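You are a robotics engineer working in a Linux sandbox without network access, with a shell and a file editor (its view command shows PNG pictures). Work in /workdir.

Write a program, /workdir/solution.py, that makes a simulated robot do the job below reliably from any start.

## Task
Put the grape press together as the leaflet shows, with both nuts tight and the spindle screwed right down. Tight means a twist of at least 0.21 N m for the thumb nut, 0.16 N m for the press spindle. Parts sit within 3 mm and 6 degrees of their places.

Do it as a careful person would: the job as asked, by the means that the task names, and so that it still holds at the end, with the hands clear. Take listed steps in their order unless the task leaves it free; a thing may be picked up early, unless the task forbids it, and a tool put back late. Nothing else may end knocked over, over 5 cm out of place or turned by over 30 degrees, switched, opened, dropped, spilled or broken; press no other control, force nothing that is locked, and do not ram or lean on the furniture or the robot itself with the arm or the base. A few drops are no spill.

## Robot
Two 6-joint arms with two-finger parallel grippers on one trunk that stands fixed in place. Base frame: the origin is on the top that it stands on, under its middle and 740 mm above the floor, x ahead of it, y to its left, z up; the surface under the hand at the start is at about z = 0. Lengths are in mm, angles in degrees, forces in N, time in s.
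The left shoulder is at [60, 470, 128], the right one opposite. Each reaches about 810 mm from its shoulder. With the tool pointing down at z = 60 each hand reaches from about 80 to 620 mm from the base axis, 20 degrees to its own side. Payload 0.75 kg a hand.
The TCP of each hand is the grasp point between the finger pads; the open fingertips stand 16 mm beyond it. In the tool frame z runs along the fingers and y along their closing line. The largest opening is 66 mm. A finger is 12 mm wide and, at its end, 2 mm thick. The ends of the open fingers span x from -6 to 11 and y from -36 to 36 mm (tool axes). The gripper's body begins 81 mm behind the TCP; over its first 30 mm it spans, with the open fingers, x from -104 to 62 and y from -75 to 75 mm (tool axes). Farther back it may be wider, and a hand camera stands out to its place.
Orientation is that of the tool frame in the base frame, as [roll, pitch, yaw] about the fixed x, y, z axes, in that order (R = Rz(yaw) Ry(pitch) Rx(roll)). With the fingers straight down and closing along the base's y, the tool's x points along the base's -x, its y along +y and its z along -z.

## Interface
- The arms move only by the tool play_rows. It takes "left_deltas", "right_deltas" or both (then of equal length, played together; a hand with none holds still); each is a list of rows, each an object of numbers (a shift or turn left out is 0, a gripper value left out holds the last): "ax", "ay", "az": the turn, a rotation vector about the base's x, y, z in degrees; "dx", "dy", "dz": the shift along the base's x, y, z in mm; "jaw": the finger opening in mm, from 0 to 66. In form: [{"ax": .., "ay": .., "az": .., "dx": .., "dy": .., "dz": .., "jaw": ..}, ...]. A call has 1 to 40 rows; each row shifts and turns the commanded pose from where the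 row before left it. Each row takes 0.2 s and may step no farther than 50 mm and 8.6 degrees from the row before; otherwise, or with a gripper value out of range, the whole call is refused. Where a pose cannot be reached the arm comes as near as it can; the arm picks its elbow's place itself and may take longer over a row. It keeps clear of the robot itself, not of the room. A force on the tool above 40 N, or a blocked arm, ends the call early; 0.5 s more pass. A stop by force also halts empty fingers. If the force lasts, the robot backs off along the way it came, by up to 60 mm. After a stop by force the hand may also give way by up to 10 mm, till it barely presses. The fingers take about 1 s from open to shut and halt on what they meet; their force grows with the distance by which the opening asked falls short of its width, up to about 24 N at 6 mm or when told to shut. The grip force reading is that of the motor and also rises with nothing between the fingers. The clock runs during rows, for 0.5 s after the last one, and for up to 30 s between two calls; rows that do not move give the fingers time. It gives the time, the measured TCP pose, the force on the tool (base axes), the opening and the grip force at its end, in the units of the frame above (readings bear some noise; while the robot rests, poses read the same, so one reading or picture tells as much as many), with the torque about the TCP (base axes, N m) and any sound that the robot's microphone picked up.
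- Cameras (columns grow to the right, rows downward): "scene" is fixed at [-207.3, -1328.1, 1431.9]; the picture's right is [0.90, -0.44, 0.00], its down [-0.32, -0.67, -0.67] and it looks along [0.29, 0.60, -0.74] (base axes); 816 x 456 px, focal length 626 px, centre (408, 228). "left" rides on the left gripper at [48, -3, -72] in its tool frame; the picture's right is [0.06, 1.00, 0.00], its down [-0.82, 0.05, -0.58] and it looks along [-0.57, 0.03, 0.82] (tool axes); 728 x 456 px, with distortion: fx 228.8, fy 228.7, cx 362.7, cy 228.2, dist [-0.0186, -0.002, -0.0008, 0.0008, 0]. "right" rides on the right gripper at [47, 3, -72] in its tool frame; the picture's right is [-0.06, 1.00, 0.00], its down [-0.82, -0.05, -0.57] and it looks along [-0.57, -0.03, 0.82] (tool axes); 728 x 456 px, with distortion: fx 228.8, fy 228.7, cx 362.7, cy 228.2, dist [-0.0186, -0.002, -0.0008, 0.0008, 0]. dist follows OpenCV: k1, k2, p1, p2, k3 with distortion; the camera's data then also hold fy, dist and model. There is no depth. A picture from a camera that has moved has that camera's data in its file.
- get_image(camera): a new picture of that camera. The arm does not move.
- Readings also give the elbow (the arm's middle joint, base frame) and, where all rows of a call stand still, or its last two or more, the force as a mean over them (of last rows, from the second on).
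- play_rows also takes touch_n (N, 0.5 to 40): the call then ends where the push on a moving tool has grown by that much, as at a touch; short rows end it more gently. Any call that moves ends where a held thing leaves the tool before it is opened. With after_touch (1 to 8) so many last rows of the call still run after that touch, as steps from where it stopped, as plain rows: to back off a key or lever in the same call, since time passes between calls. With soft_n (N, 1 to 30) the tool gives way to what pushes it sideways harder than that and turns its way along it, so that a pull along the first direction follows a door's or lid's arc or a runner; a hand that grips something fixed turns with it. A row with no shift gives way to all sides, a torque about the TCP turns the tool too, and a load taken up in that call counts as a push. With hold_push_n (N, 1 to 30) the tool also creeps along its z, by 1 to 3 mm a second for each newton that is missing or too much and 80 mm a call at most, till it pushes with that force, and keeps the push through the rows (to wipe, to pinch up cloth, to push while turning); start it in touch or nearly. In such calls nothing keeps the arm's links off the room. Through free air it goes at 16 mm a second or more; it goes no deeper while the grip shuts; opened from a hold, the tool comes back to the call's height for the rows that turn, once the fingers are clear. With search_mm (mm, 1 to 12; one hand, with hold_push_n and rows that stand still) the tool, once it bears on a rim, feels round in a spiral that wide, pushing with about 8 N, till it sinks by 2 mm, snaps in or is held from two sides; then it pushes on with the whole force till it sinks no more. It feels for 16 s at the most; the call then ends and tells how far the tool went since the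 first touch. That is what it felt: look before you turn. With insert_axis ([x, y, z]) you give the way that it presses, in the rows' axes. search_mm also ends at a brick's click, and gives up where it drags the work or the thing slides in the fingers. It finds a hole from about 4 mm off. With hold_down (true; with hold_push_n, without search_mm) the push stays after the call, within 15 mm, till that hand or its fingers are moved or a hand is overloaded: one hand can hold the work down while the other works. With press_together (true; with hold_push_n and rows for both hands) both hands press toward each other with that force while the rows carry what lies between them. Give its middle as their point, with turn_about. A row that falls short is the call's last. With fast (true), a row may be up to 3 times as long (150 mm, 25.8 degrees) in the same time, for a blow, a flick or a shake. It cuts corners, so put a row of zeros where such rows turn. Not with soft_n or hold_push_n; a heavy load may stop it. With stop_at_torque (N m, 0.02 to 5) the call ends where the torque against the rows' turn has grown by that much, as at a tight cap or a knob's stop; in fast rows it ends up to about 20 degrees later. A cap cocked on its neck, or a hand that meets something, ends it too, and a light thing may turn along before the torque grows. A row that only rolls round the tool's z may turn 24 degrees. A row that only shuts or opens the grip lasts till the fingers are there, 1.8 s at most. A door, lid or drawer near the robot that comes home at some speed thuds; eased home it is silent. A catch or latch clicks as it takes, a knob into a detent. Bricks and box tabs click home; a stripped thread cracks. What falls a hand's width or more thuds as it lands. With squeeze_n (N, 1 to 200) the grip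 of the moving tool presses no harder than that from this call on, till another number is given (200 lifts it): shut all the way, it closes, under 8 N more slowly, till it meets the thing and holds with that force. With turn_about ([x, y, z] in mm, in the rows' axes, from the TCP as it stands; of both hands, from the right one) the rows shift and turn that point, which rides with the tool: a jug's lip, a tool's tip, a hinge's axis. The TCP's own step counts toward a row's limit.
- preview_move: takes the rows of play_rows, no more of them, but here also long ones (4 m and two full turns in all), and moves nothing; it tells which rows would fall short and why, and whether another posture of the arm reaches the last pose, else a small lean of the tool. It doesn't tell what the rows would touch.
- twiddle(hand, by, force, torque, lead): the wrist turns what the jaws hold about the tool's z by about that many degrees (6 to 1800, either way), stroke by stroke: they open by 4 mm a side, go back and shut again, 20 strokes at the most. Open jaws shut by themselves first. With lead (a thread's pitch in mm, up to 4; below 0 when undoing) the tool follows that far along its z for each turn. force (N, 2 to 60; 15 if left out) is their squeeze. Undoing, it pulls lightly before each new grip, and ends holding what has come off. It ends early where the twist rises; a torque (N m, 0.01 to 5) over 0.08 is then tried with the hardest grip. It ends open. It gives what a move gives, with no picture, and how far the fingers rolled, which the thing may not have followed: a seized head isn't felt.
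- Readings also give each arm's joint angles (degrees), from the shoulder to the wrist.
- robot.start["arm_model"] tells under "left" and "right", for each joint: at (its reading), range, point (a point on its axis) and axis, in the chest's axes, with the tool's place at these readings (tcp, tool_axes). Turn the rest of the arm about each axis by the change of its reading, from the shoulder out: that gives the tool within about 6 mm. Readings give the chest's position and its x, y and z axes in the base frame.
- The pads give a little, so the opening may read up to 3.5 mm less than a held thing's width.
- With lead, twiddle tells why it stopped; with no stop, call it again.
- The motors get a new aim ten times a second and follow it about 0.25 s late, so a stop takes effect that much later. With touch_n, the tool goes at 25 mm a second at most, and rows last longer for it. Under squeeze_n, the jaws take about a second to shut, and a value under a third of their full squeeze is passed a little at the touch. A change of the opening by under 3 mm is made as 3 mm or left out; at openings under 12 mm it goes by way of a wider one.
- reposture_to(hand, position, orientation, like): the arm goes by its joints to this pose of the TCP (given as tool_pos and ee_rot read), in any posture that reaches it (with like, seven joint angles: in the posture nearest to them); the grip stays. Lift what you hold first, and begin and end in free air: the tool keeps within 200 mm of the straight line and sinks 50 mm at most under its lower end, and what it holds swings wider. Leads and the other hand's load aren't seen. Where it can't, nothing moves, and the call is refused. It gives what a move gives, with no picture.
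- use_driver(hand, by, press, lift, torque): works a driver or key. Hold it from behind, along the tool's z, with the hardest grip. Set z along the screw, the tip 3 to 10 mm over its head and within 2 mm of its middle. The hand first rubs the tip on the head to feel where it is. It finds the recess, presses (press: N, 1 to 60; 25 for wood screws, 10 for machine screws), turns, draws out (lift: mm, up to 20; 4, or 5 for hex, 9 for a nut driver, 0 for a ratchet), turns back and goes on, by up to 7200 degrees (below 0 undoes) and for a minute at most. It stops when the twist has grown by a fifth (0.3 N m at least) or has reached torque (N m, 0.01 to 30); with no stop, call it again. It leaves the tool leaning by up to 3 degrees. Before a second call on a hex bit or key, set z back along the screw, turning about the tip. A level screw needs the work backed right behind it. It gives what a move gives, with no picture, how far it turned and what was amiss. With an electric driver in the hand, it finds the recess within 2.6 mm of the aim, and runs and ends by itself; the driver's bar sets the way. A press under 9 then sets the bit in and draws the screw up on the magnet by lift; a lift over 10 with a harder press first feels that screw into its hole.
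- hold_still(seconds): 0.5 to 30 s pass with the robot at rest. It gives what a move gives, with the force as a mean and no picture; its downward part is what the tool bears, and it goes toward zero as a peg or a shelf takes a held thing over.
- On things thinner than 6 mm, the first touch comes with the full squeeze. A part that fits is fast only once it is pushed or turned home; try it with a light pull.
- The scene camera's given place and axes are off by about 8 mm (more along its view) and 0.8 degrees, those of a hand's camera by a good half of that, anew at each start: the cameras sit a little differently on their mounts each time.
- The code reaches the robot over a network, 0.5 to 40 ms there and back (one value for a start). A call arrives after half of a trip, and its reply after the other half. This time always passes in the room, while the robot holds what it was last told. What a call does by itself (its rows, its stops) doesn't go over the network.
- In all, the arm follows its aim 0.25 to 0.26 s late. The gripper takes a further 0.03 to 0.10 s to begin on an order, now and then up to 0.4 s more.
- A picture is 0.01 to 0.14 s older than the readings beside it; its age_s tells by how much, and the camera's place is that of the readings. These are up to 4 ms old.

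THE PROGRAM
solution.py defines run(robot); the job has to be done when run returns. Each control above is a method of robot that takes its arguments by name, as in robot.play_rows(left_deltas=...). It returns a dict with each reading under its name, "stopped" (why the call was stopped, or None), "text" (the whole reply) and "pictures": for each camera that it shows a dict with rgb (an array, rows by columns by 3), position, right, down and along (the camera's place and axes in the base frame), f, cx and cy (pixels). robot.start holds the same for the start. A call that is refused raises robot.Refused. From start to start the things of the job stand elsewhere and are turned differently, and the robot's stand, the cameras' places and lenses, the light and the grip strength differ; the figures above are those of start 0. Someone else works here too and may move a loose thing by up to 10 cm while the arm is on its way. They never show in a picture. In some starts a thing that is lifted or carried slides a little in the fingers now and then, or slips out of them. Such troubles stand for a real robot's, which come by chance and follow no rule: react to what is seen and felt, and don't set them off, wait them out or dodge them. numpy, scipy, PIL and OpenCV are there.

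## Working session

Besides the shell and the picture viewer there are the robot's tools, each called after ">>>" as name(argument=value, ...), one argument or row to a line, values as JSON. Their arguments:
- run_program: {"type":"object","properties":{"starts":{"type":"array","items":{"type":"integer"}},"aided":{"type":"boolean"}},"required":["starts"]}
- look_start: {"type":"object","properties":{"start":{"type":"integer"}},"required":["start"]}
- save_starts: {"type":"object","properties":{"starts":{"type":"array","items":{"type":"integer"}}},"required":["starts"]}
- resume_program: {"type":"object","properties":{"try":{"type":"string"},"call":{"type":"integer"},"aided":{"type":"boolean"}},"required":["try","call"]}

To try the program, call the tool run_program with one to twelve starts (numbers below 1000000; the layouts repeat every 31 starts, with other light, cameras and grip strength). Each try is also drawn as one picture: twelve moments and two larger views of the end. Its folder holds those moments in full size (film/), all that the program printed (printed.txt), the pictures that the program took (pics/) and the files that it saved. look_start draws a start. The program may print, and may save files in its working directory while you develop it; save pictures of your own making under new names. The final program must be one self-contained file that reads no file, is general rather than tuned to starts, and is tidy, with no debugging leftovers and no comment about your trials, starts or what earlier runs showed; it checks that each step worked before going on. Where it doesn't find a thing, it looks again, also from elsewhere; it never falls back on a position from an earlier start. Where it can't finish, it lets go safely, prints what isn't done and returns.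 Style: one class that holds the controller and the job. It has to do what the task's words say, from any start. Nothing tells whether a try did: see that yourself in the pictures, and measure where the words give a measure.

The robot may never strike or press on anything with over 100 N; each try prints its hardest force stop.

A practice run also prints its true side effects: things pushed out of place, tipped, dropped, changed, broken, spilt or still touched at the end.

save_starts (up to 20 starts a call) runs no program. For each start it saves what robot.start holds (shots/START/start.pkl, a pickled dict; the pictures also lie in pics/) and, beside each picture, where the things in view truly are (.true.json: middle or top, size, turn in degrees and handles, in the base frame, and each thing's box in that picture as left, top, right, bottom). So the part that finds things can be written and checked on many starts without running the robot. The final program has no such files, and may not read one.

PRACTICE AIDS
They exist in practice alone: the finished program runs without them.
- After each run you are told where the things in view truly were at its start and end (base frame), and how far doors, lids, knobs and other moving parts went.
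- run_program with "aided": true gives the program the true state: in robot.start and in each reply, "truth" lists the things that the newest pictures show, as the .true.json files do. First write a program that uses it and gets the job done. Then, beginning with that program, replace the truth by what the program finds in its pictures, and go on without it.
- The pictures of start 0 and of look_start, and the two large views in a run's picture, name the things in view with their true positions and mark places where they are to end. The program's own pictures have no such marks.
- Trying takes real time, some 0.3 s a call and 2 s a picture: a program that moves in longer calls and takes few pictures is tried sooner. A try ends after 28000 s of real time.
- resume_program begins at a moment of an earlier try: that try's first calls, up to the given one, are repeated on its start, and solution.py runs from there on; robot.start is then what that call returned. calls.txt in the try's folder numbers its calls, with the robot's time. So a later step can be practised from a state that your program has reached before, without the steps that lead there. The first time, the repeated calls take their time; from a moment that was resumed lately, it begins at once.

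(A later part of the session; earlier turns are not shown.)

```bash
cd /workdir; ls; ls src runs runs/012_start0; wc -l src/*
```

```text
__pycache__
dev
pics
runs
shots
solution.py
src
start0
tmp
runs:
002_start1
003_start0
004_start0
005_start0
006_start31
007_start0
008_start13
009_start1
009_start11
009_start12
009_start4
009_start7
009_start9
010_start12
011_start12
012_start0

runs/012_start0:
calls.txt
film
film.png
log.txt
meta.pkl
pics
printed.txt
solution.py
state145.pkl
state171.pkl
state198.pkl
state226.pkl
state80.pkl
v10.png
v110.png
v12.png
v127.png
v14.png
v145.png
v147.png
v159.png
v161.png
v17.png
v171.png
v173.png
v185.png
v187.png
v19.png
v198.png
v200.png
v21.png
v210.png
v212.png
v218.png
v226.png
v23.png
v26.png
v28.png
v30.png
v32.png
v34.png
v36.png
v38.png
v40.png
v43.png
v45.png
v47.png
v49.png
v51.png
v53.png
v55.png
v57.png
v59.png
v61.png
v63.png
v65.png
v67.png
v70.png
v72.png
v74.png
v76.png
v78.png
v8.png
v80.png
v94.png

src:
a_geo.py
b_shape.py
build.sh
c_parts.py
d_see.py
e_hand.py
f_move.py
g_look.py
h_handle.py
i_job.py
s1.py
x_dev.py
x_prev.py
x_survey.py
  168 src/a_geo.py
  115 src/b_shape.py
    7 src/build.sh
   94 src/c_parts.py
  194 src/d_see.py
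  100 src/e_hand.py
  199 src/f_move.py
  128 src/g_look.py
  265 src/h_handle.py
  146 src/i_job.py
    8 src/s1.py
   67 src/x_dev.py
   14 src/x_prev.py
   65 src/x_survey.py
 1570 total
```

```bash
cd /workdir/src; cat a_geo.py b_shape.py
```

```text
"""Puts the grape press together with two arms, guided by the hand cameras.

Lengths are in mm and angles in degrees. A pose is a 4x4 matrix, in the base frame unless said otherwise.
"""
from contextlib import suppress
from functools import cache
from itertools import product
from types import SimpleNamespace as Record

import cv2
import numpy as np
from scipy.optimize import least_squares, linear_sum_assignment
from scipy.spatial.transform import Rotation


# ---------------------------------------------------------------- poses

def frame(place=(0, 0, 0), turn=(0, 0, 0)):
    pose = np.eye(4)
    pose[:3, :3] = cv2.Rodrigues(np.radians(np.array(turn, float)))[0]
    pose[:3, 3] = place
    return pose


def shift(x=0.0, y=0.0, z=0.0):
    return frame((x, y, z))


def about(axis, angle):
    """The turn about the x, y or z axis (0, 1, 2); an array of angles gives an array of poses."""
    pose = np.zeros(np.shape(angle) + (4, 4)) + np.eye(4)
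    i, j = (axis + 1) % 3, (axis + 2) % 3
    pose[..., i, i] = pose[..., j, j] = np.cos(np.radians(angle))
    pose[..., j, i] = np.sin(np.radians(angle))
    pose[..., i, j] = -pose[..., j, i]
    return pose


def pointing(yaw, lean=0.0):
    """A tool that points down, its camera facing yaw and its fingers swung toward there by lean."""
    return about(2, yaw) @ about(1, 180 - lean)


def inverse(pose):
    return np.linalg.inv(pose)


def carry(pose, points):
    return np.asarray(points, float) @ np.swapaxes(pose[..., :3, :3], -1, -2) + (
        pose[..., None, :3, 3] if np.ndim(points) > 1 else pose[..., :3, 3])


def twist(pose):
    """A pose as its shift and its rotation vector."""
    return np.concatenate([pose[..., :3, 3], Rotation.from_matrix(pose[..., :3, :3]).as_rotvec(degrees=True)], -1)


def between(a, b, share):
    turn = frame(turn=share * twist(inverse(a) @ b)[3:])
    return shift(*(share * (b[:3, 3] - a[:3, 3]))) @ a @ turn


def level(pose):
    """The pose set down flat on the table."""
    return shift(*pose[:2, 3]) @ about(2, heading(pose[:, 0]))


def heading(vector):
    return np.degrees(np.arctan2(vector[1], vector[0]))


def tilt(pose):
    return np.degrees(np.arccos(np.clip(pose[2, 2], -1, 1)))


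def wrapped(angle, period=360):
    return (angle + period / 2) % period - period / 2


def length(vectors):
    return np.linalg.norm(vectors, axis=-1)


def apart(a, b):
    """The level distance between two poses."""
    return length(a[:2, 3] - b[:2, 3])


# ---------------------------------------------------------------- the arm
# Joints: waist, shoulder, elbow, forearm roll, wrist pitch, wrist roll.

SHOULDER = {"left": shift(60, 470, 128), "right": shift(60, -470, 128)}
UPPER_ARM, FOREARM, HAND = shift(60, 0, 300), shift(300), shift(200) @ about(1, 90)
JOINT_LOW = {"left": np.array([-75, -95, 24, -120, 15, -168]), "right": np.array([-110, -95, 24, -120, 15, -168])}
JOINT_HIGH = {"left": np.array([75, 66, 165, 120, 121, 168]), "right": np.array([75, 66, 165, 120, 121, 168])}
JOINT_MIDDLE = np.array([0, 10, 70, 0, 90, 0])
FRICTION_BAND = np.array([0.25, 1.0, 0.5, 0.3, 0.3, 0.3])   # how far a moving joint trails its aim
SMALLEST_TURN = np.array([0.04, 0.1, 0.06, 0.25, 0.3, 0.25])
# A calibration holds six joint offsets, six joint gains, the shoulder's shift and the camera's twist.
CALIBRATION_SPREAD = np.r_[1.5, 1.5, 1.5, 4, 2, 4, [0.006] * 6, 1.5, 1.5, 1.5, 4, 4, 4, 0.5, 0.5, 0.5]


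def links(side, joints):
    """The poses of the elbow, the wrist and the tool."""
    q = np.moveaxis(np.asarray(joints, float), -1, 0)
    elbow = SHOULDER[side] @ about(2, q[0]) @ about(1, q[1]) @ UPPER_ARM @ about(1, q[2] - 90)
    wrist = elbow @ about(0, q[3]) @ FOREARM @ about(1, q[4])
    return elbow, wrist, wrist @ about(0, q[5]) @ HAND


def solve(side, tool):
    """The joint angles of a tool pose; beyond reach they are those of the stretched arm."""
    wrist = inverse(SHOULDER[side]) @ tool @ inverse(HAND)
    x, y, z = wrist[:3, 3]
    out, upper, fore = np.hypot(x, y), length(UPPER_ARM[:3, 3]), FOREARM[0, 3]
    span = np.hypot(out, z)
    rise = np.arctan2(z, out) + np.arccos(np.clip((upper ** 2 + span ** 2 - fore ** 2) / (2 * upper * span), -1, 1))
    shoulder = heading(UPPER_ARM[[0, 2], 3]) - np.degrees(rise)
    pitch = -heading((out - upper * np.cos(rise), z - upper * np.sin(rise)))
    m = (about(2, heading((x, y))) @ about(1, pitch)).T @ wrist
    return np.array([heading((x, y)), shoulder, pitch - shoulder + 90, heading((-m[2, 0], m[1, 0])),
                     np.degrees(np.arccos(np.clip(m[0, 0], -1, 1))), heading((m[0, 2], m[0, 1]))])


def joint_room(side, joints):
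    return np.minimum(joints - JOINT_LOW[side], JOINT_HIGH[side] - joints).min(-1)


def joint_errors(joints, calibration):
    return calibration[:6] + calibration[6:12] * (joints - JOINT_MIDDLE)


def true_links(side, joints, calibration):
    return [shift(*calibration[12:15]) @ pose for pose in links(side, joints + joint_errors(joints, calibration))]


def row_between(before, after):
    turn = twist(after @ inverse(before))[3:]
    return dict(zip(("dx", "dy", "dz", "ax", "ay", "az"), np.r_[after[:3, 3] - before[:3, 3], turn].tolist()))


def calibrated(mounts, sightings):
    """The calibration of each arm and the pan's pose that best explain the sightings of the pan and the fingers.

    A sighting is a side, its joints (None for the fingers), the pose in the camera frame and its weights."""
    def unpack(values):
        return {"left": values[:21], "right": values[21:42]}, shift(*values[42:44]) @ about(2, values[44])

    def misses(values):
        calibrations, pan = unpack(values)
        cameras = {side: mounts[side] @ frame(own[15:18], own[18:]) for side, own in calibrations.items()}
        errors = [values[:42] / np.tile(CALIBRATION_SPREAD, 2)]
        for (side, of_pan), (joints, seen, weights) in groups.items():
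            pose = cameras[side] @ seen
            if of_pan:
                pose = inverse(pan) @ true_links(side, joints, calibrations[side])[2] @ pose
            error = (weights @ twist(inverse(pose))[..., None])[..., 0]
            errors.append((error / (1 + np.square(error).sum(1, keepdims=True) / 30) ** 0.35).ravel())
        return np.concatenate(errors)

    groups, start = {}, np.zeros(45)
    for side, joints, seen, weights in sightings:
        groups.setdefault((side, joints is not None), []).append((joints, seen, weights))
        if joints is not None:
            pan = links(side, joints)[2] @ mounts[side] @ seen
            start[42:] = *pan[:2, 3], heading(pan[:, 0])
    groups = {key: [np.array(column) for column in zip(*rows)] for key, rows in groups.items()}
    return unpack(least_squares(misses, start, x_scale=np.r_[np.tile(CALIBRATION_SPREAD, 2), 5, 5, 1], ftol=1e-5).x)


# ---------------------------------------------------------------- solids
# A solid is (pose, half sizes, bore): a box where bore is None, else a drum or tube about its z.

def box(x, y, z, pose=np.eye(4)):
    """A box between the given pairs of coordinates."""
    span = np.array([x, y, z], float)
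    return pose @ frame(span.mean(1)), np.ptp(span, axis=1) / 2, None


def drum(radius, z, pose=np.eye(4), bore=0.0):
    return box((-radius, radius), (-radius, radius), z, pose)[:2] + (bore,)


def placed(pose, solids):
    return [(pose @ own, half, bore) for own, half, bore in solids]


def gaps(points, solids, horizon=80.0):
    """Each point's distance from the nearest solid, up to the horizon; below zero inside one."""
    nearest = np.full(len(points), horizon)
    low, high = points.min(0) - horizon, points.max(0) + horizon
    for pose, half, bore in solids:
        extent = np.abs(pose[:3, :3]) @ half
        if (pose[:3, 3] + extent < low).any() or (pose[:3, 3] - extent > high).any():
            continue
        local = np.abs(pose[:3, :3].T @ (points - pose[:3, 3]).T)
        out = local - half[:, None]
        if bore is not None:
            radius = np.hypot(local[0], local[1])
            out = np.stack([np.maximum(radius - half[0], bore - radius) if bore else radius - half[0], out[2]])
        nearest = np.minimum(nearest, np.sqrt((np.maximum(out, 0) ** 2).sum(0)) + np.minimum(out.max(0), 0))
    return nearest


def hidden(eye, points, solids):
    """Which points a solid hides from the eye."""
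    distance = length(eye - points)
    rays = (eye - points) / distance[:, None]
    along, blocked = np.full(len(points), 1.0), np.zeros(len(points), bool)
    for _ in range(18):
        gap = gaps(points + np.minimum(along, distance)[:, None] * rays, solids)
        blocked |= gap < -0.05
        along += np.maximum(gap, 1 + 0.12 * along)
    return blocked


# ---------------------------------------------------------------- edges
# Edges are rows of a point and the unit tangent there.

def line(a, b, step=2.5):
    a, b = np.array(a, float), np.array(b, float)
    size = length(b - a)
    along = np.linspace(min(1.5 / size, 0.25), 1 - min(1.5 / size, 0.25), int(np.clip(size / step, 3, 30)))
    return np.c_[a + along[:, None] * (b - a), np.tile((b - a) / size, (len(along), 1))]


def circle(radius, z, x=0.0, y=0.0):
    angle = np.linspace(0, 2 * np.pi, int(np.clip(2.5 * radius, 12, 90)), endpoint=False)
    cos, sin = np.cos(angle), np.sin(angle)
    return np.c_[x + radius * cos, y + radius * sin, 0 * cos + z, -sin, cos, 0 * cos]


def rectangle(x, y, z):
    corners = [(x, y, z), (-x, y, z), (-x, -y, z), (x, -y, z)]
    return np.vstack([line(corners[k - 1], corners[k]) for k in range(4)])


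def uprights(x, y, z):
    return np.vstack([line((i * x, j * y, z[0]), (i * x, j * y, z[1])) for i, j in product((-1, 1), (-1, 1))])


def moved(pose, edges):
    return np.c_[carry(pose, edges[:, :3]), edges[:, 3:] @ pose[:3, :3].T]


def flanks(solid, eye):
    """The two straight outlines of a drum as the eye sees it."""
    pose, (radius, _, half), _ = solid
    x, y, _ = carry(inverse(pose), eye)
    spread = np.degrees(np.arccos(min(radius / np.hypot(x, y), 1)))
    side = line((radius, 0, -half), (radius, 0, half))
    return np.vstack([moved(pose @ about(2, heading((x, y)) + turn), side) for turn in (-spread, spread)])


def outline(centre, radius, eye):
    """A ball as the eye sees it."""
    x, y, z = eye - centre
    return moved(shift(*centre) @ about(2, heading((x, y))) @ about(1, heading((z, np.hypot(x, y)))), circle(radius, 0))


# ---------------------------------------------------------------- shapes

def shape(solids, edges, drums=(), balls=(), period=0, patch=None):
    """A thing's solids and what shows of it: sharp edges, the flanks of drums and the outlines of balls.

    It looks the same after a turn by period about its z (0: by any). The patch is a tint, a height and the
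    flat figure by which it is found on the table."""
    return Record(solids=list(solids), edges=np.vstack(edges), drums=list(drums), balls=list(balls), period=period,
                  patch=patch)


def joined(members):
    """Several shapes, each given with its pose, as one."""
    return shape([solid for own, pose in members for solid in placed(pose, own.solids)],
                 [moved(pose, own.edges) for own, pose in members],
                 [solid for own, pose in members for solid in placed(pose, own.drums)],
                 [(carry(pose, centre), radius) for own, pose in members for centre, radius in own.balls])


def visible_edges(own, eye):
    edges = np.vstack([own.edges] + [flanks(solid, eye) for solid in own.drums]
                      + [outline(centre, radius, eye) for centre, radius in own.balls])
    return edges[~hidden(eye, edges[:, :3], own.solids)]
```

```bash
cd /workdir/src; cat c_parts.py d_see.py
```

```text
# ---------------------------------------------------------------- the parts
# Each part's origin is the middle of its underside, as it stands in the press.

FLOOR, RING_TOP, POST_TOP, STUD_TOP, POCKET_RADIUS, POST_RADIUS = 18.0, 38.0, 156.0, 188.0, 70.45, 115.0
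FLAT = (-20, 20)


def pan_shape():
    tangent = np.tan(np.radians(15))
    pocket = np.vstack([line((57.8, -57.8 * tangent, RING_TOP), (57.8, 57.8 * tangent, RING_TOP), 6),
                        line((82.15, -82.15 * tangent, RING_TOP), (82.15, 82.15 * tangent, RING_TOP), 8),
                        moved(shift(POCKET_RADIUS), rectangle(6.4, 14.3, RING_TOP))[::2]])
    rim = np.vstack([circle(95.3, RING_TOP), circle(100.4, RING_TOP)])
    edges = [moved(about(2, 30 * k), pocket) for k in range(12)]
    edges.append(rim[(np.abs(rim[:, 1]) > 18) & ((np.abs(rim[:, 0]) > 20) | (rim[:, 1] > 0))])
    solids = [drum(83.6, (0, RING_TOP), bore=58.3), drum(100.5, (0, RING_TOP), bore=95.3), drum(100, (0, FLOOR)),
              box((-17.4, 17.4), (-121, -100), (10, RING_TOP))]
    posts = []
    for side in (-1, 1):
        post = shift(side * POST_RADIUS)
        edges += [line((side * 17.4, -101, RING_TOP), (side * 17.4, -121, RING_TOP)),
                  moved(post, rectangle(16, 15.7, RING_TOP - 1.8))]
        solids.append(box((-16, 16), (-15.6, 15.6), (0, RING_TOP - 1.9), post))
        posts += [drum(7.5, (RING_TOP, POST_TOP), post), drum(4, (POST_TOP, STUD_TOP), post)]
    patch = [drum(101, FLAT), box((-131, 131), (-15, 15), FLAT), box((-17, 17), (-121, 0), FLAT)]
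    return shape(solids + posts, edges, posts, period=360, patch=("red", RING_TOP, patch))


def turned_shape(steps, tint, bore=None):
    """A stack of drums, each given by its radius and the height of its top."""
    tops = [0] + [top for _, top in steps]
    drums = [drum(radius, (tops[k], top)) for k, (radius, top) in enumerate(steps)]
    edges = [circle(radius, z) for k, (radius, top) in enumerate(steps) for z in (tops[k], top)]
    edges += [circle(bore, tops[-1])] if bore else []
    return shape(drums, edges, drums, patch=(tint, tops[1], [drum(steps[0][0], FLAT)]))


def brick_shape(x, y, height, period, tint, more=()):
    return shape([box((-x, x), (-y, y), (0, height))],
                 [rectangle(x, y, height), rectangle(x, y, 0), uprights(x, y, (0, height)), *more],
                 period=period, patch=(tint, height, [box((-x, x), (-y, y), FLAT)]))


def beam_shape():
    beam = brick_shape(131.5, 15.5, 20, 180, "red", [circle(14, 28), circle(6.2, 28)]
                       + [circle(4.5, 20, side * POST_RADIUS) for side in (-1, 1)])
    beam.drums = [drum(14, (20, 28))]
    beam.solids += beam.drums
    return beam


def spindle_shape():
    bar = shift(z=BAR_HEIGHT) @ about(0, 90)
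    drums = [drum(4.4, (1, 23)), drum(5.2, (25, 53)), drum(13.2, (53, 83)), drum(4.4, (-41, 41), bar)]
    knobs = [drum(6.5, (side * 42, side * 54), bar) for side in (-1, 1)]
    return shape(drums + knobs, [circle(13.2, 53), circle(13.2, 83), circle(3.4, 0)], drums,
                 [((0, side * 48.4, BAR_HEIGHT), 7.5) for side in (-1, 1)], 180)


def at_rest(own, rest, period, patch):
    """A shape as it lies on the table; rest is its pose there."""
    lying = joined([(own, rest)])
    lying.period, lying.patch = period, patch
    return lying


BAR_HEIGHT = 72.0
PAN, BEAM, SPINDLE = pan_shape(), beam_shape(), spindle_shape()
DRAIN = turned_shape([(56.5, 12), (8.4, 33.3)], "warm")
PLATE = turned_shape([(62.5, 12), (16.9, 82), (12, 85)], "warm")
NUT = turned_shape([(15.4, 12)], "warm", 4.1)
HOOP = shape([drum(84, (0, 18), bore=78), drum(84, (12, 18), bore=65.2)], [circle(84, 18), circle(65.2, 18), circle(84, 0)],
             patch=("dark", 18, [drum(84, FLAT, bore=65)]))
STAVE = shape([box((-14, 14), (-6, 6), (2.3, 87.7)), box((-12.55, 12.55), (-4.55, 4.55), (0, 90))],
              [rectangle(12.55, 4.55, 90), rectangle(14, 6, 87.7), rectangle(14, 6, 2.3), uprights(14, 6, (2.3, 87.7))],
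              period=180)
RACK = brick_shape(72, 45, 25.5, 180, "warm")
SLOTS = [shift(x, y, 6) for x, y in product((-46, 0, 46), (-27, 27))]
FULL_RACK = at_rest(joined([(RACK, np.eye(4))] + [(STAVE, slot) for slot in SLOTS]), np.eye(4), 180, RACK.patch)
BLOCK = brick_shape(29.7, 29.7, 59.5, 90, "warm", [circle(7.2, 59.5)])
SPINDLE_REST = shift(z=13.2) @ about(1, 90) @ shift(z=-BAR_HEIGHT)
LYING_SPINDLE = at_rest(SPINDLE, SPINDLE_REST, 360, ("dark", 13, [drum(7.5, FLAT, shift(0, y)) for y in (-48.4, 48.4)]))
SHEET = shift(z=1) @ about(1, -60) @ shift(150.5)
LEAFLET = shape([box((-150, 150), (-211, 211), (-20, 0), SHEET)], [moved(SHEET, rectangle(150.5, 211.5, 0))], period=50,
                patch=("pale", 12, [box((7, 40), (-211, 211), FLAT)]))


def finger_shape(gap):
    """The outlines of the fingertips, in the tool frame."""
    outlines = (((-0.4, 0, 16), (9.1, 0, 16)), ((9.1, 2.3, 16), (14.6, 12, -9.1)), ((-0.4, 0, 16), (-17.2, 4.8, -28.5)))
    return shape([], [line(*(np.add(ends, (0, gap / 2 - 0.1, 0)) * (1, side, 1)), 1.5)
                      for ends in outlines for side in (-1, 1)])


# ---------------------------------------------------------------- pictures

def finger_shadow(gap):
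    """For each finger, points in the tool frame whose hull covers it in the hand camera's picture."""
    finger = np.array([(9, -1, 18), (-8, -1, 18), (9, 4, 18), (18, 18, -20), (24, 200, -50), (-30, 2, -45),
                       (-30, 5, -80), (-20, 200, -80), (0, 7, -66)], float) + (0, gap / 2, 0)
    return finger, finger * (1, -1, 1)


def make_view(picture, camera, tool, gap):
    view = Record(pose=camera, eye=camera[:3, 3], image=cv2.GaussianBlur(picture["rgb"].astype(np.float32), (0, 0), 0.6),
                  focal=np.array([picture["f"], picture.get("fy", picture["f"])]),
                  centre=np.array([picture["cx"], picture["cy"]]), lens=picture.get("dist", np.zeros(5)))
    cover = np.zeros(view.image.shape[:2], np.uint8)
    for finger in finger_shadow(gap):
        local = carry(inverse(camera) @ tool, finger)
        pixels = local[:, :2] / np.maximum(local[:, 2:], 2) * view.focal + view.centre
        cv2.fillConvexPoly(cover, cv2.convexHull(pixels.astype(np.int32)), 1)
    cover[[0, -1]] = cover[:, [0, -1]] = 1
    view.free = cv2.dilate(cover, np.ones((5, 5), np.uint8)) == 0
    return view


def project(view, points):
    local = (points - view.eye) @ view.pose[:3, :3]
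    x, y = np.clip(np.moveaxis(local[..., :2] / np.maximum(local[..., 2:], 1e-3), -1, 0), -2.4, 2.4)
    k1, k2, p1, p2 = view.lens[:4]
    square = x * x + y * y
    radial = 1 + k1 * square + k2 * square ** 2
    return view.centre + view.focal * np.stack([x * radial + 2 * p1 * x * y + p2 * (square + 2 * x * x),
                                                y * radial + 2 * p2 * x * y + p1 * (square + 2 * y * y)], -1)


def sample(image, pixels, smooth=cv2.INTER_LINEAR):
    return cv2.remap(image, pixels.astype(np.float32), None, smooth, borderMode=cv2.BORDER_REPLICATE)


def in_sight(view, pixels):
    column, row = np.moveaxis(np.clip(pixels.round(), 0, np.array(view.free.shape[::-1]) - 1).astype(int), -1, 0)
    return view.free[row, column]


def seek_edges(view, edges, radius):
    """Looks across each edge for a step in colour; gives its pixel, the direction of search and whether it is real."""
    pixels = project(view, edges[:, :3])
    along = project(view, edges[:, :3] + 0.2 * edges[:, 3:]) - pixels
    along /= length(along)[:, None] + 1e-9
    across = along[:, ::-1] * (-1, 1)
    steps = np.arange(-radius - 1, radius + 1.1, 0.5)
    track = pixels[:, None] + steps[:, None] * across[:, None]
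    colour = sum(sample(view.image, track + k * along[:, None], cv2.INTER_CUBIC) for k in (-1, 0, 1)) / 3
    slope = length(colour[:, 2:] - colour[:, :-2]) / np.sqrt(colour[:, 1:-1].mean(2).clip(0) / 100 + 0.2)
    before, middle, after = slope[:, :-2], slope[:, 1:-1], slope[:, 2:]
    appeal = np.sqrt(middle) * ((middle >= before) & (middle > after)) * np.exp(-(steps[2:-2] / radius) ** 2)
    best = np.arange(len(edges)), appeal.argmax(1)
    curve = np.minimum(before - 2 * middle + after, -1e-6)[best]
    found = pixels + (steps[2:-2][best[1]] + np.clip(0.25 * (before - after)[best] / curve, -0.5, 0.5))[:, None] * across
    return found, across, (appeal[best] > 0) & (middle[best] > 4) & in_sight(view, found)


def fit(view, own, guess, spread, others=(), start=None, radii=(7, 5, 3.5, 2.5, 2)):
    """Lays a shape's edges on the picture. spread is the doubt in the guess, as a twist in the shape's frame."""
    pose, stiffness = guess if start is None else start, np.diag(1 / np.square(spread))
    nudges = np.array([frame(step[:3], step[3:]) for step in np.eye(7, 6, -1) * 0.01])
    for radius in radii:
        if radius in (radii[0], radii[-2]):
            whole = visible_edges(own, carry(inverse(pose), view.eye))
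            edges = whole[in_sight(view, project(view, carry(pose, whole[:, :3])))]
            if len(edges) and len(others):
                edges = edges[~hidden(view.eye, carry(pose, edges[:, :3]), others)]
            if len(edges) < 10:
                return NO_FIT
        found, across, real = seek_edges(view, moved(pose, edges), radius)
        scale = max(0.45, radius / 5)
        for _ in range(3):
            misses = ((project(view, carry(pose @ nudges, edges[:, :3])) - found) * across).sum(-1)
            miss, slopes = misses[0], (misses[1:] - misses[0]) / 0.01
            weighted = slopes * real / (scale ** 2 + miss ** 2) * min(0.5, 100 / len(edges))
            information = weighted @ slopes.T
            step = -np.linalg.solve(information + stiffness, weighted @ miss + stiffness @ twist(inverse(guess) @ pose))
            pose = pose @ frame(step[:3], step[3:])
    return Record(pose=pose, match=np.mean(real * np.exp(-(miss / 0.8) ** 2)), share=len(edges) / len(whole),
                  information=information)


NO_FIT = Record(pose=None, match=0.0, share=0.0)
PLAN_STEP = 3.0
PLAN = np.stack(np.meshgrid(np.arange(-110, 780, PLAN_STEP), np.arange(-780, 700, PLAN_STEP), indexing="ij"), -1)


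def covered(view, solids):
    """The pixels in which the solids show."""
    cover = np.zeros(view.free.shape, np.uint8)
    for pose, half, bore in solids:
        rim = circle(1, 1)[:, :3] if bore is not None else np.array(list(product((-1, 1), (-1, 1), (1,))))
        corners = np.vstack([rim, -rim]) * (half + 2)
        points = carry(pose, (corners + np.linspace(0, 1, 5)[:, None, None, None] * (corners[:, None] - corners)).reshape(-1, 3))
        points = points[(points - view.eye) @ view.pose[:3, 2] > 0.35 * length(points - view.eye)]
        if len(points):
            cv2.fillConvexPoly(cover, cv2.convexHull(project(view, points).astype(np.int32)), 1)
    return cover > 0


def grain(image):
    """The slope of a picture as complex numbers of doubled angle, so that an edge reads alike from both sides."""
    slope = np.atleast_3d(cv2.Sobel(image, -1, 1, 0) + 1j * cv2.Sobel(image, -1, 0, 1)) / 8
    return (slope ** 2).sum(2)


def plan_view(view, height, others):
    """The picture laid on a level plane: each spot's tints and grain, and whether it is seen."""
    pixels = project(view, np.dstack([PLAN, np.full(PLAN.shape[:2], height)]))
    seen = in_sight(view, pixels) & (length(PLAN - view.eye[:2]) < 1.7 * (view.eye[2] - height))
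    if seen.sum() < 200:
        return None
    rows, columns = (np.flatnonzero(seen.any(axis)) for axis in (1, 0))
    window = slice(rows[0], rows[-1] + 1), slice(columns[0], columns[-1] + 1)
    pixels, seen = pixels[window], seen[window]
    colour = sample(view.image, pixels) + 4
    tints = colour[seen] / colour[seen].mean(1, keepdims=True)
    colour /= np.median(tints[np.ptp(tints, axis=1) <= np.median(np.ptp(tints, axis=1))], axis=0)
    red, green, blue = np.moveaxis(colour, -1, 0)
    reddish = np.clip((1 - green / red - 0.42) / 0.12, 0, 1)
    coloured = np.clip((1 - blue / red - 0.11) / 0.1, 0, 1)
    ground = cv2.morphologyEx(cv2.blur(red * seen, (3, 3)), cv2.MORPH_CLOSE, np.ones((17, 17), np.uint8)) + 1
    slope = grain(np.log(colour))
    return dict(spots=PLAN[window], seen=seen * (1 - sample(covered(view, others).astype(np.float32), pixels)),
                red=reddish, warm=coloured * (1 - reddish), coloured=coloured, grain=slope / (np.abs(slope) + 0.003),
                dark=np.clip((1 - red / ground - 0.12) / 0.4, 0, 1) * (1 - coloured),
                pale=np.clip((red / np.median(red[seen]) - 1.15) / 0.2, 0, 1) * (1 - coloured))


def likely_places(view, own, count, others=()):
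    """Poses on the table at which the shape's patch of colour and its outline best match the picture."""
    tint, height, patch = own.patch
    plan = plan_view(view, height, others)
    if plan is None:
        return []

    def mean(layer, weights, total=None):
        weights = (weights / (total or weights.sum())).astype(np.float32)
        return cv2.filter2D((layer * plan["seen"]).astype(np.float32), -1, weights, borderType=cv2.BORDER_CONSTANT)

    reach = int(max(length(pose[:2, 3]) + length(half[:2]) for pose, half, _ in patch) / PLAN_STEP) + 8
    grid = np.mgrid[-reach:reach + 1, -reach:reach + 1, 0:1].reshape(3, -1).T * PLAN_STEP
    yaws = np.arange(-own.period / 2, own.period / 2, 180 / reach) if own.period else [0.0]
    scores = []
    for yaw in yaws:
        figure, body = (gaps(carry(shift(z=z) @ about(2, -yaw), grid), solids).reshape(2 * reach + 1, -1)
                        for z, solids in ((0, patch), (height - 2, own.solids)))
        inner, outer, rim = figure < -1, (figure > 3) & (figure < 13), grain(np.clip(0.5 - body / PLAN_STEP, 0, 1))
        seen = mean(1, inner)
        score = mean(plan[tint], inner) - 0.5 * mean(plan[tint if tint in ("dark", "pale") else "coloured"], outer)
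        score += sum(mean(part(plan["grain"]), part(rim), np.abs(rim).sum()) for part in (np.real, np.imag))
        scores.append(score / np.maximum(seen, 0.8) * (seen > 0.4) * (mean(plan[tint], inner) > 0.3))
    scores, places = np.array(scores), []
    while len(places) < count and scores.max() > 0.7:
        turn, row, column = np.unravel_index(scores.argmax(), scores.shape)
        spot = plan["spots"][row, column]
        places.append(shift(*spot) @ about(2, yaws[turn]))
        alike = np.abs(wrapped(np.subtract(yaws, yaws[turn]), own.period or 360)) < 40
        scores[alike[:, None, None] & (length(plan["spots"] - spot) < 20)] = 0
    return places


def best_fit(view, own, guess, spread, tries, others=(), pivot=np.eye(4), enough=0.72):
    """Fits from the guess and from poses scattered round it; gives the best match.

    spread is a twist in the frame pivot, which is given in the shape's frame."""
    own, guess = joined([(own, inverse(pivot))]), guess @ pivot
    random, best = np.random.default_rng(0), NO_FIT
    for attempt in range(tries):
        offset = random.normal(size=6) * np.minimum(spread, (5, 5, 5, 3, 3, 3)) * min(attempt / 3, 1)
        result = fit(view, own, guess, spread, others, start=guess @ frame(offset[:3], offset[3:]))
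        best = max(best, result, key=merit)
        if best.match > enough:
            break
    if best is not NO_FIT:
        best.pose = best.pose @ inverse(pivot)
    return best


def merit(result):
    return result.match * min(result.share / 0.5, 1)


def sighting(view, result):
    """A fit as the thing's pose in the camera frame, with the matrix that weighs a miss of it."""
    seen = inverse(view.pose) @ result.pose
    wobble = np.array([twist(inverse(seen) @ frame(w[:3], w[3:]) @ seen) for w in np.diag([0.5] * 3 + [0.1] * 3)])
    doubt = np.linalg.inv(result.information + 1e-4 * np.eye(6)) + wobble.T @ wobble
    return seen, np.linalg.cholesky(np.linalg.inv(doubt)).T
```

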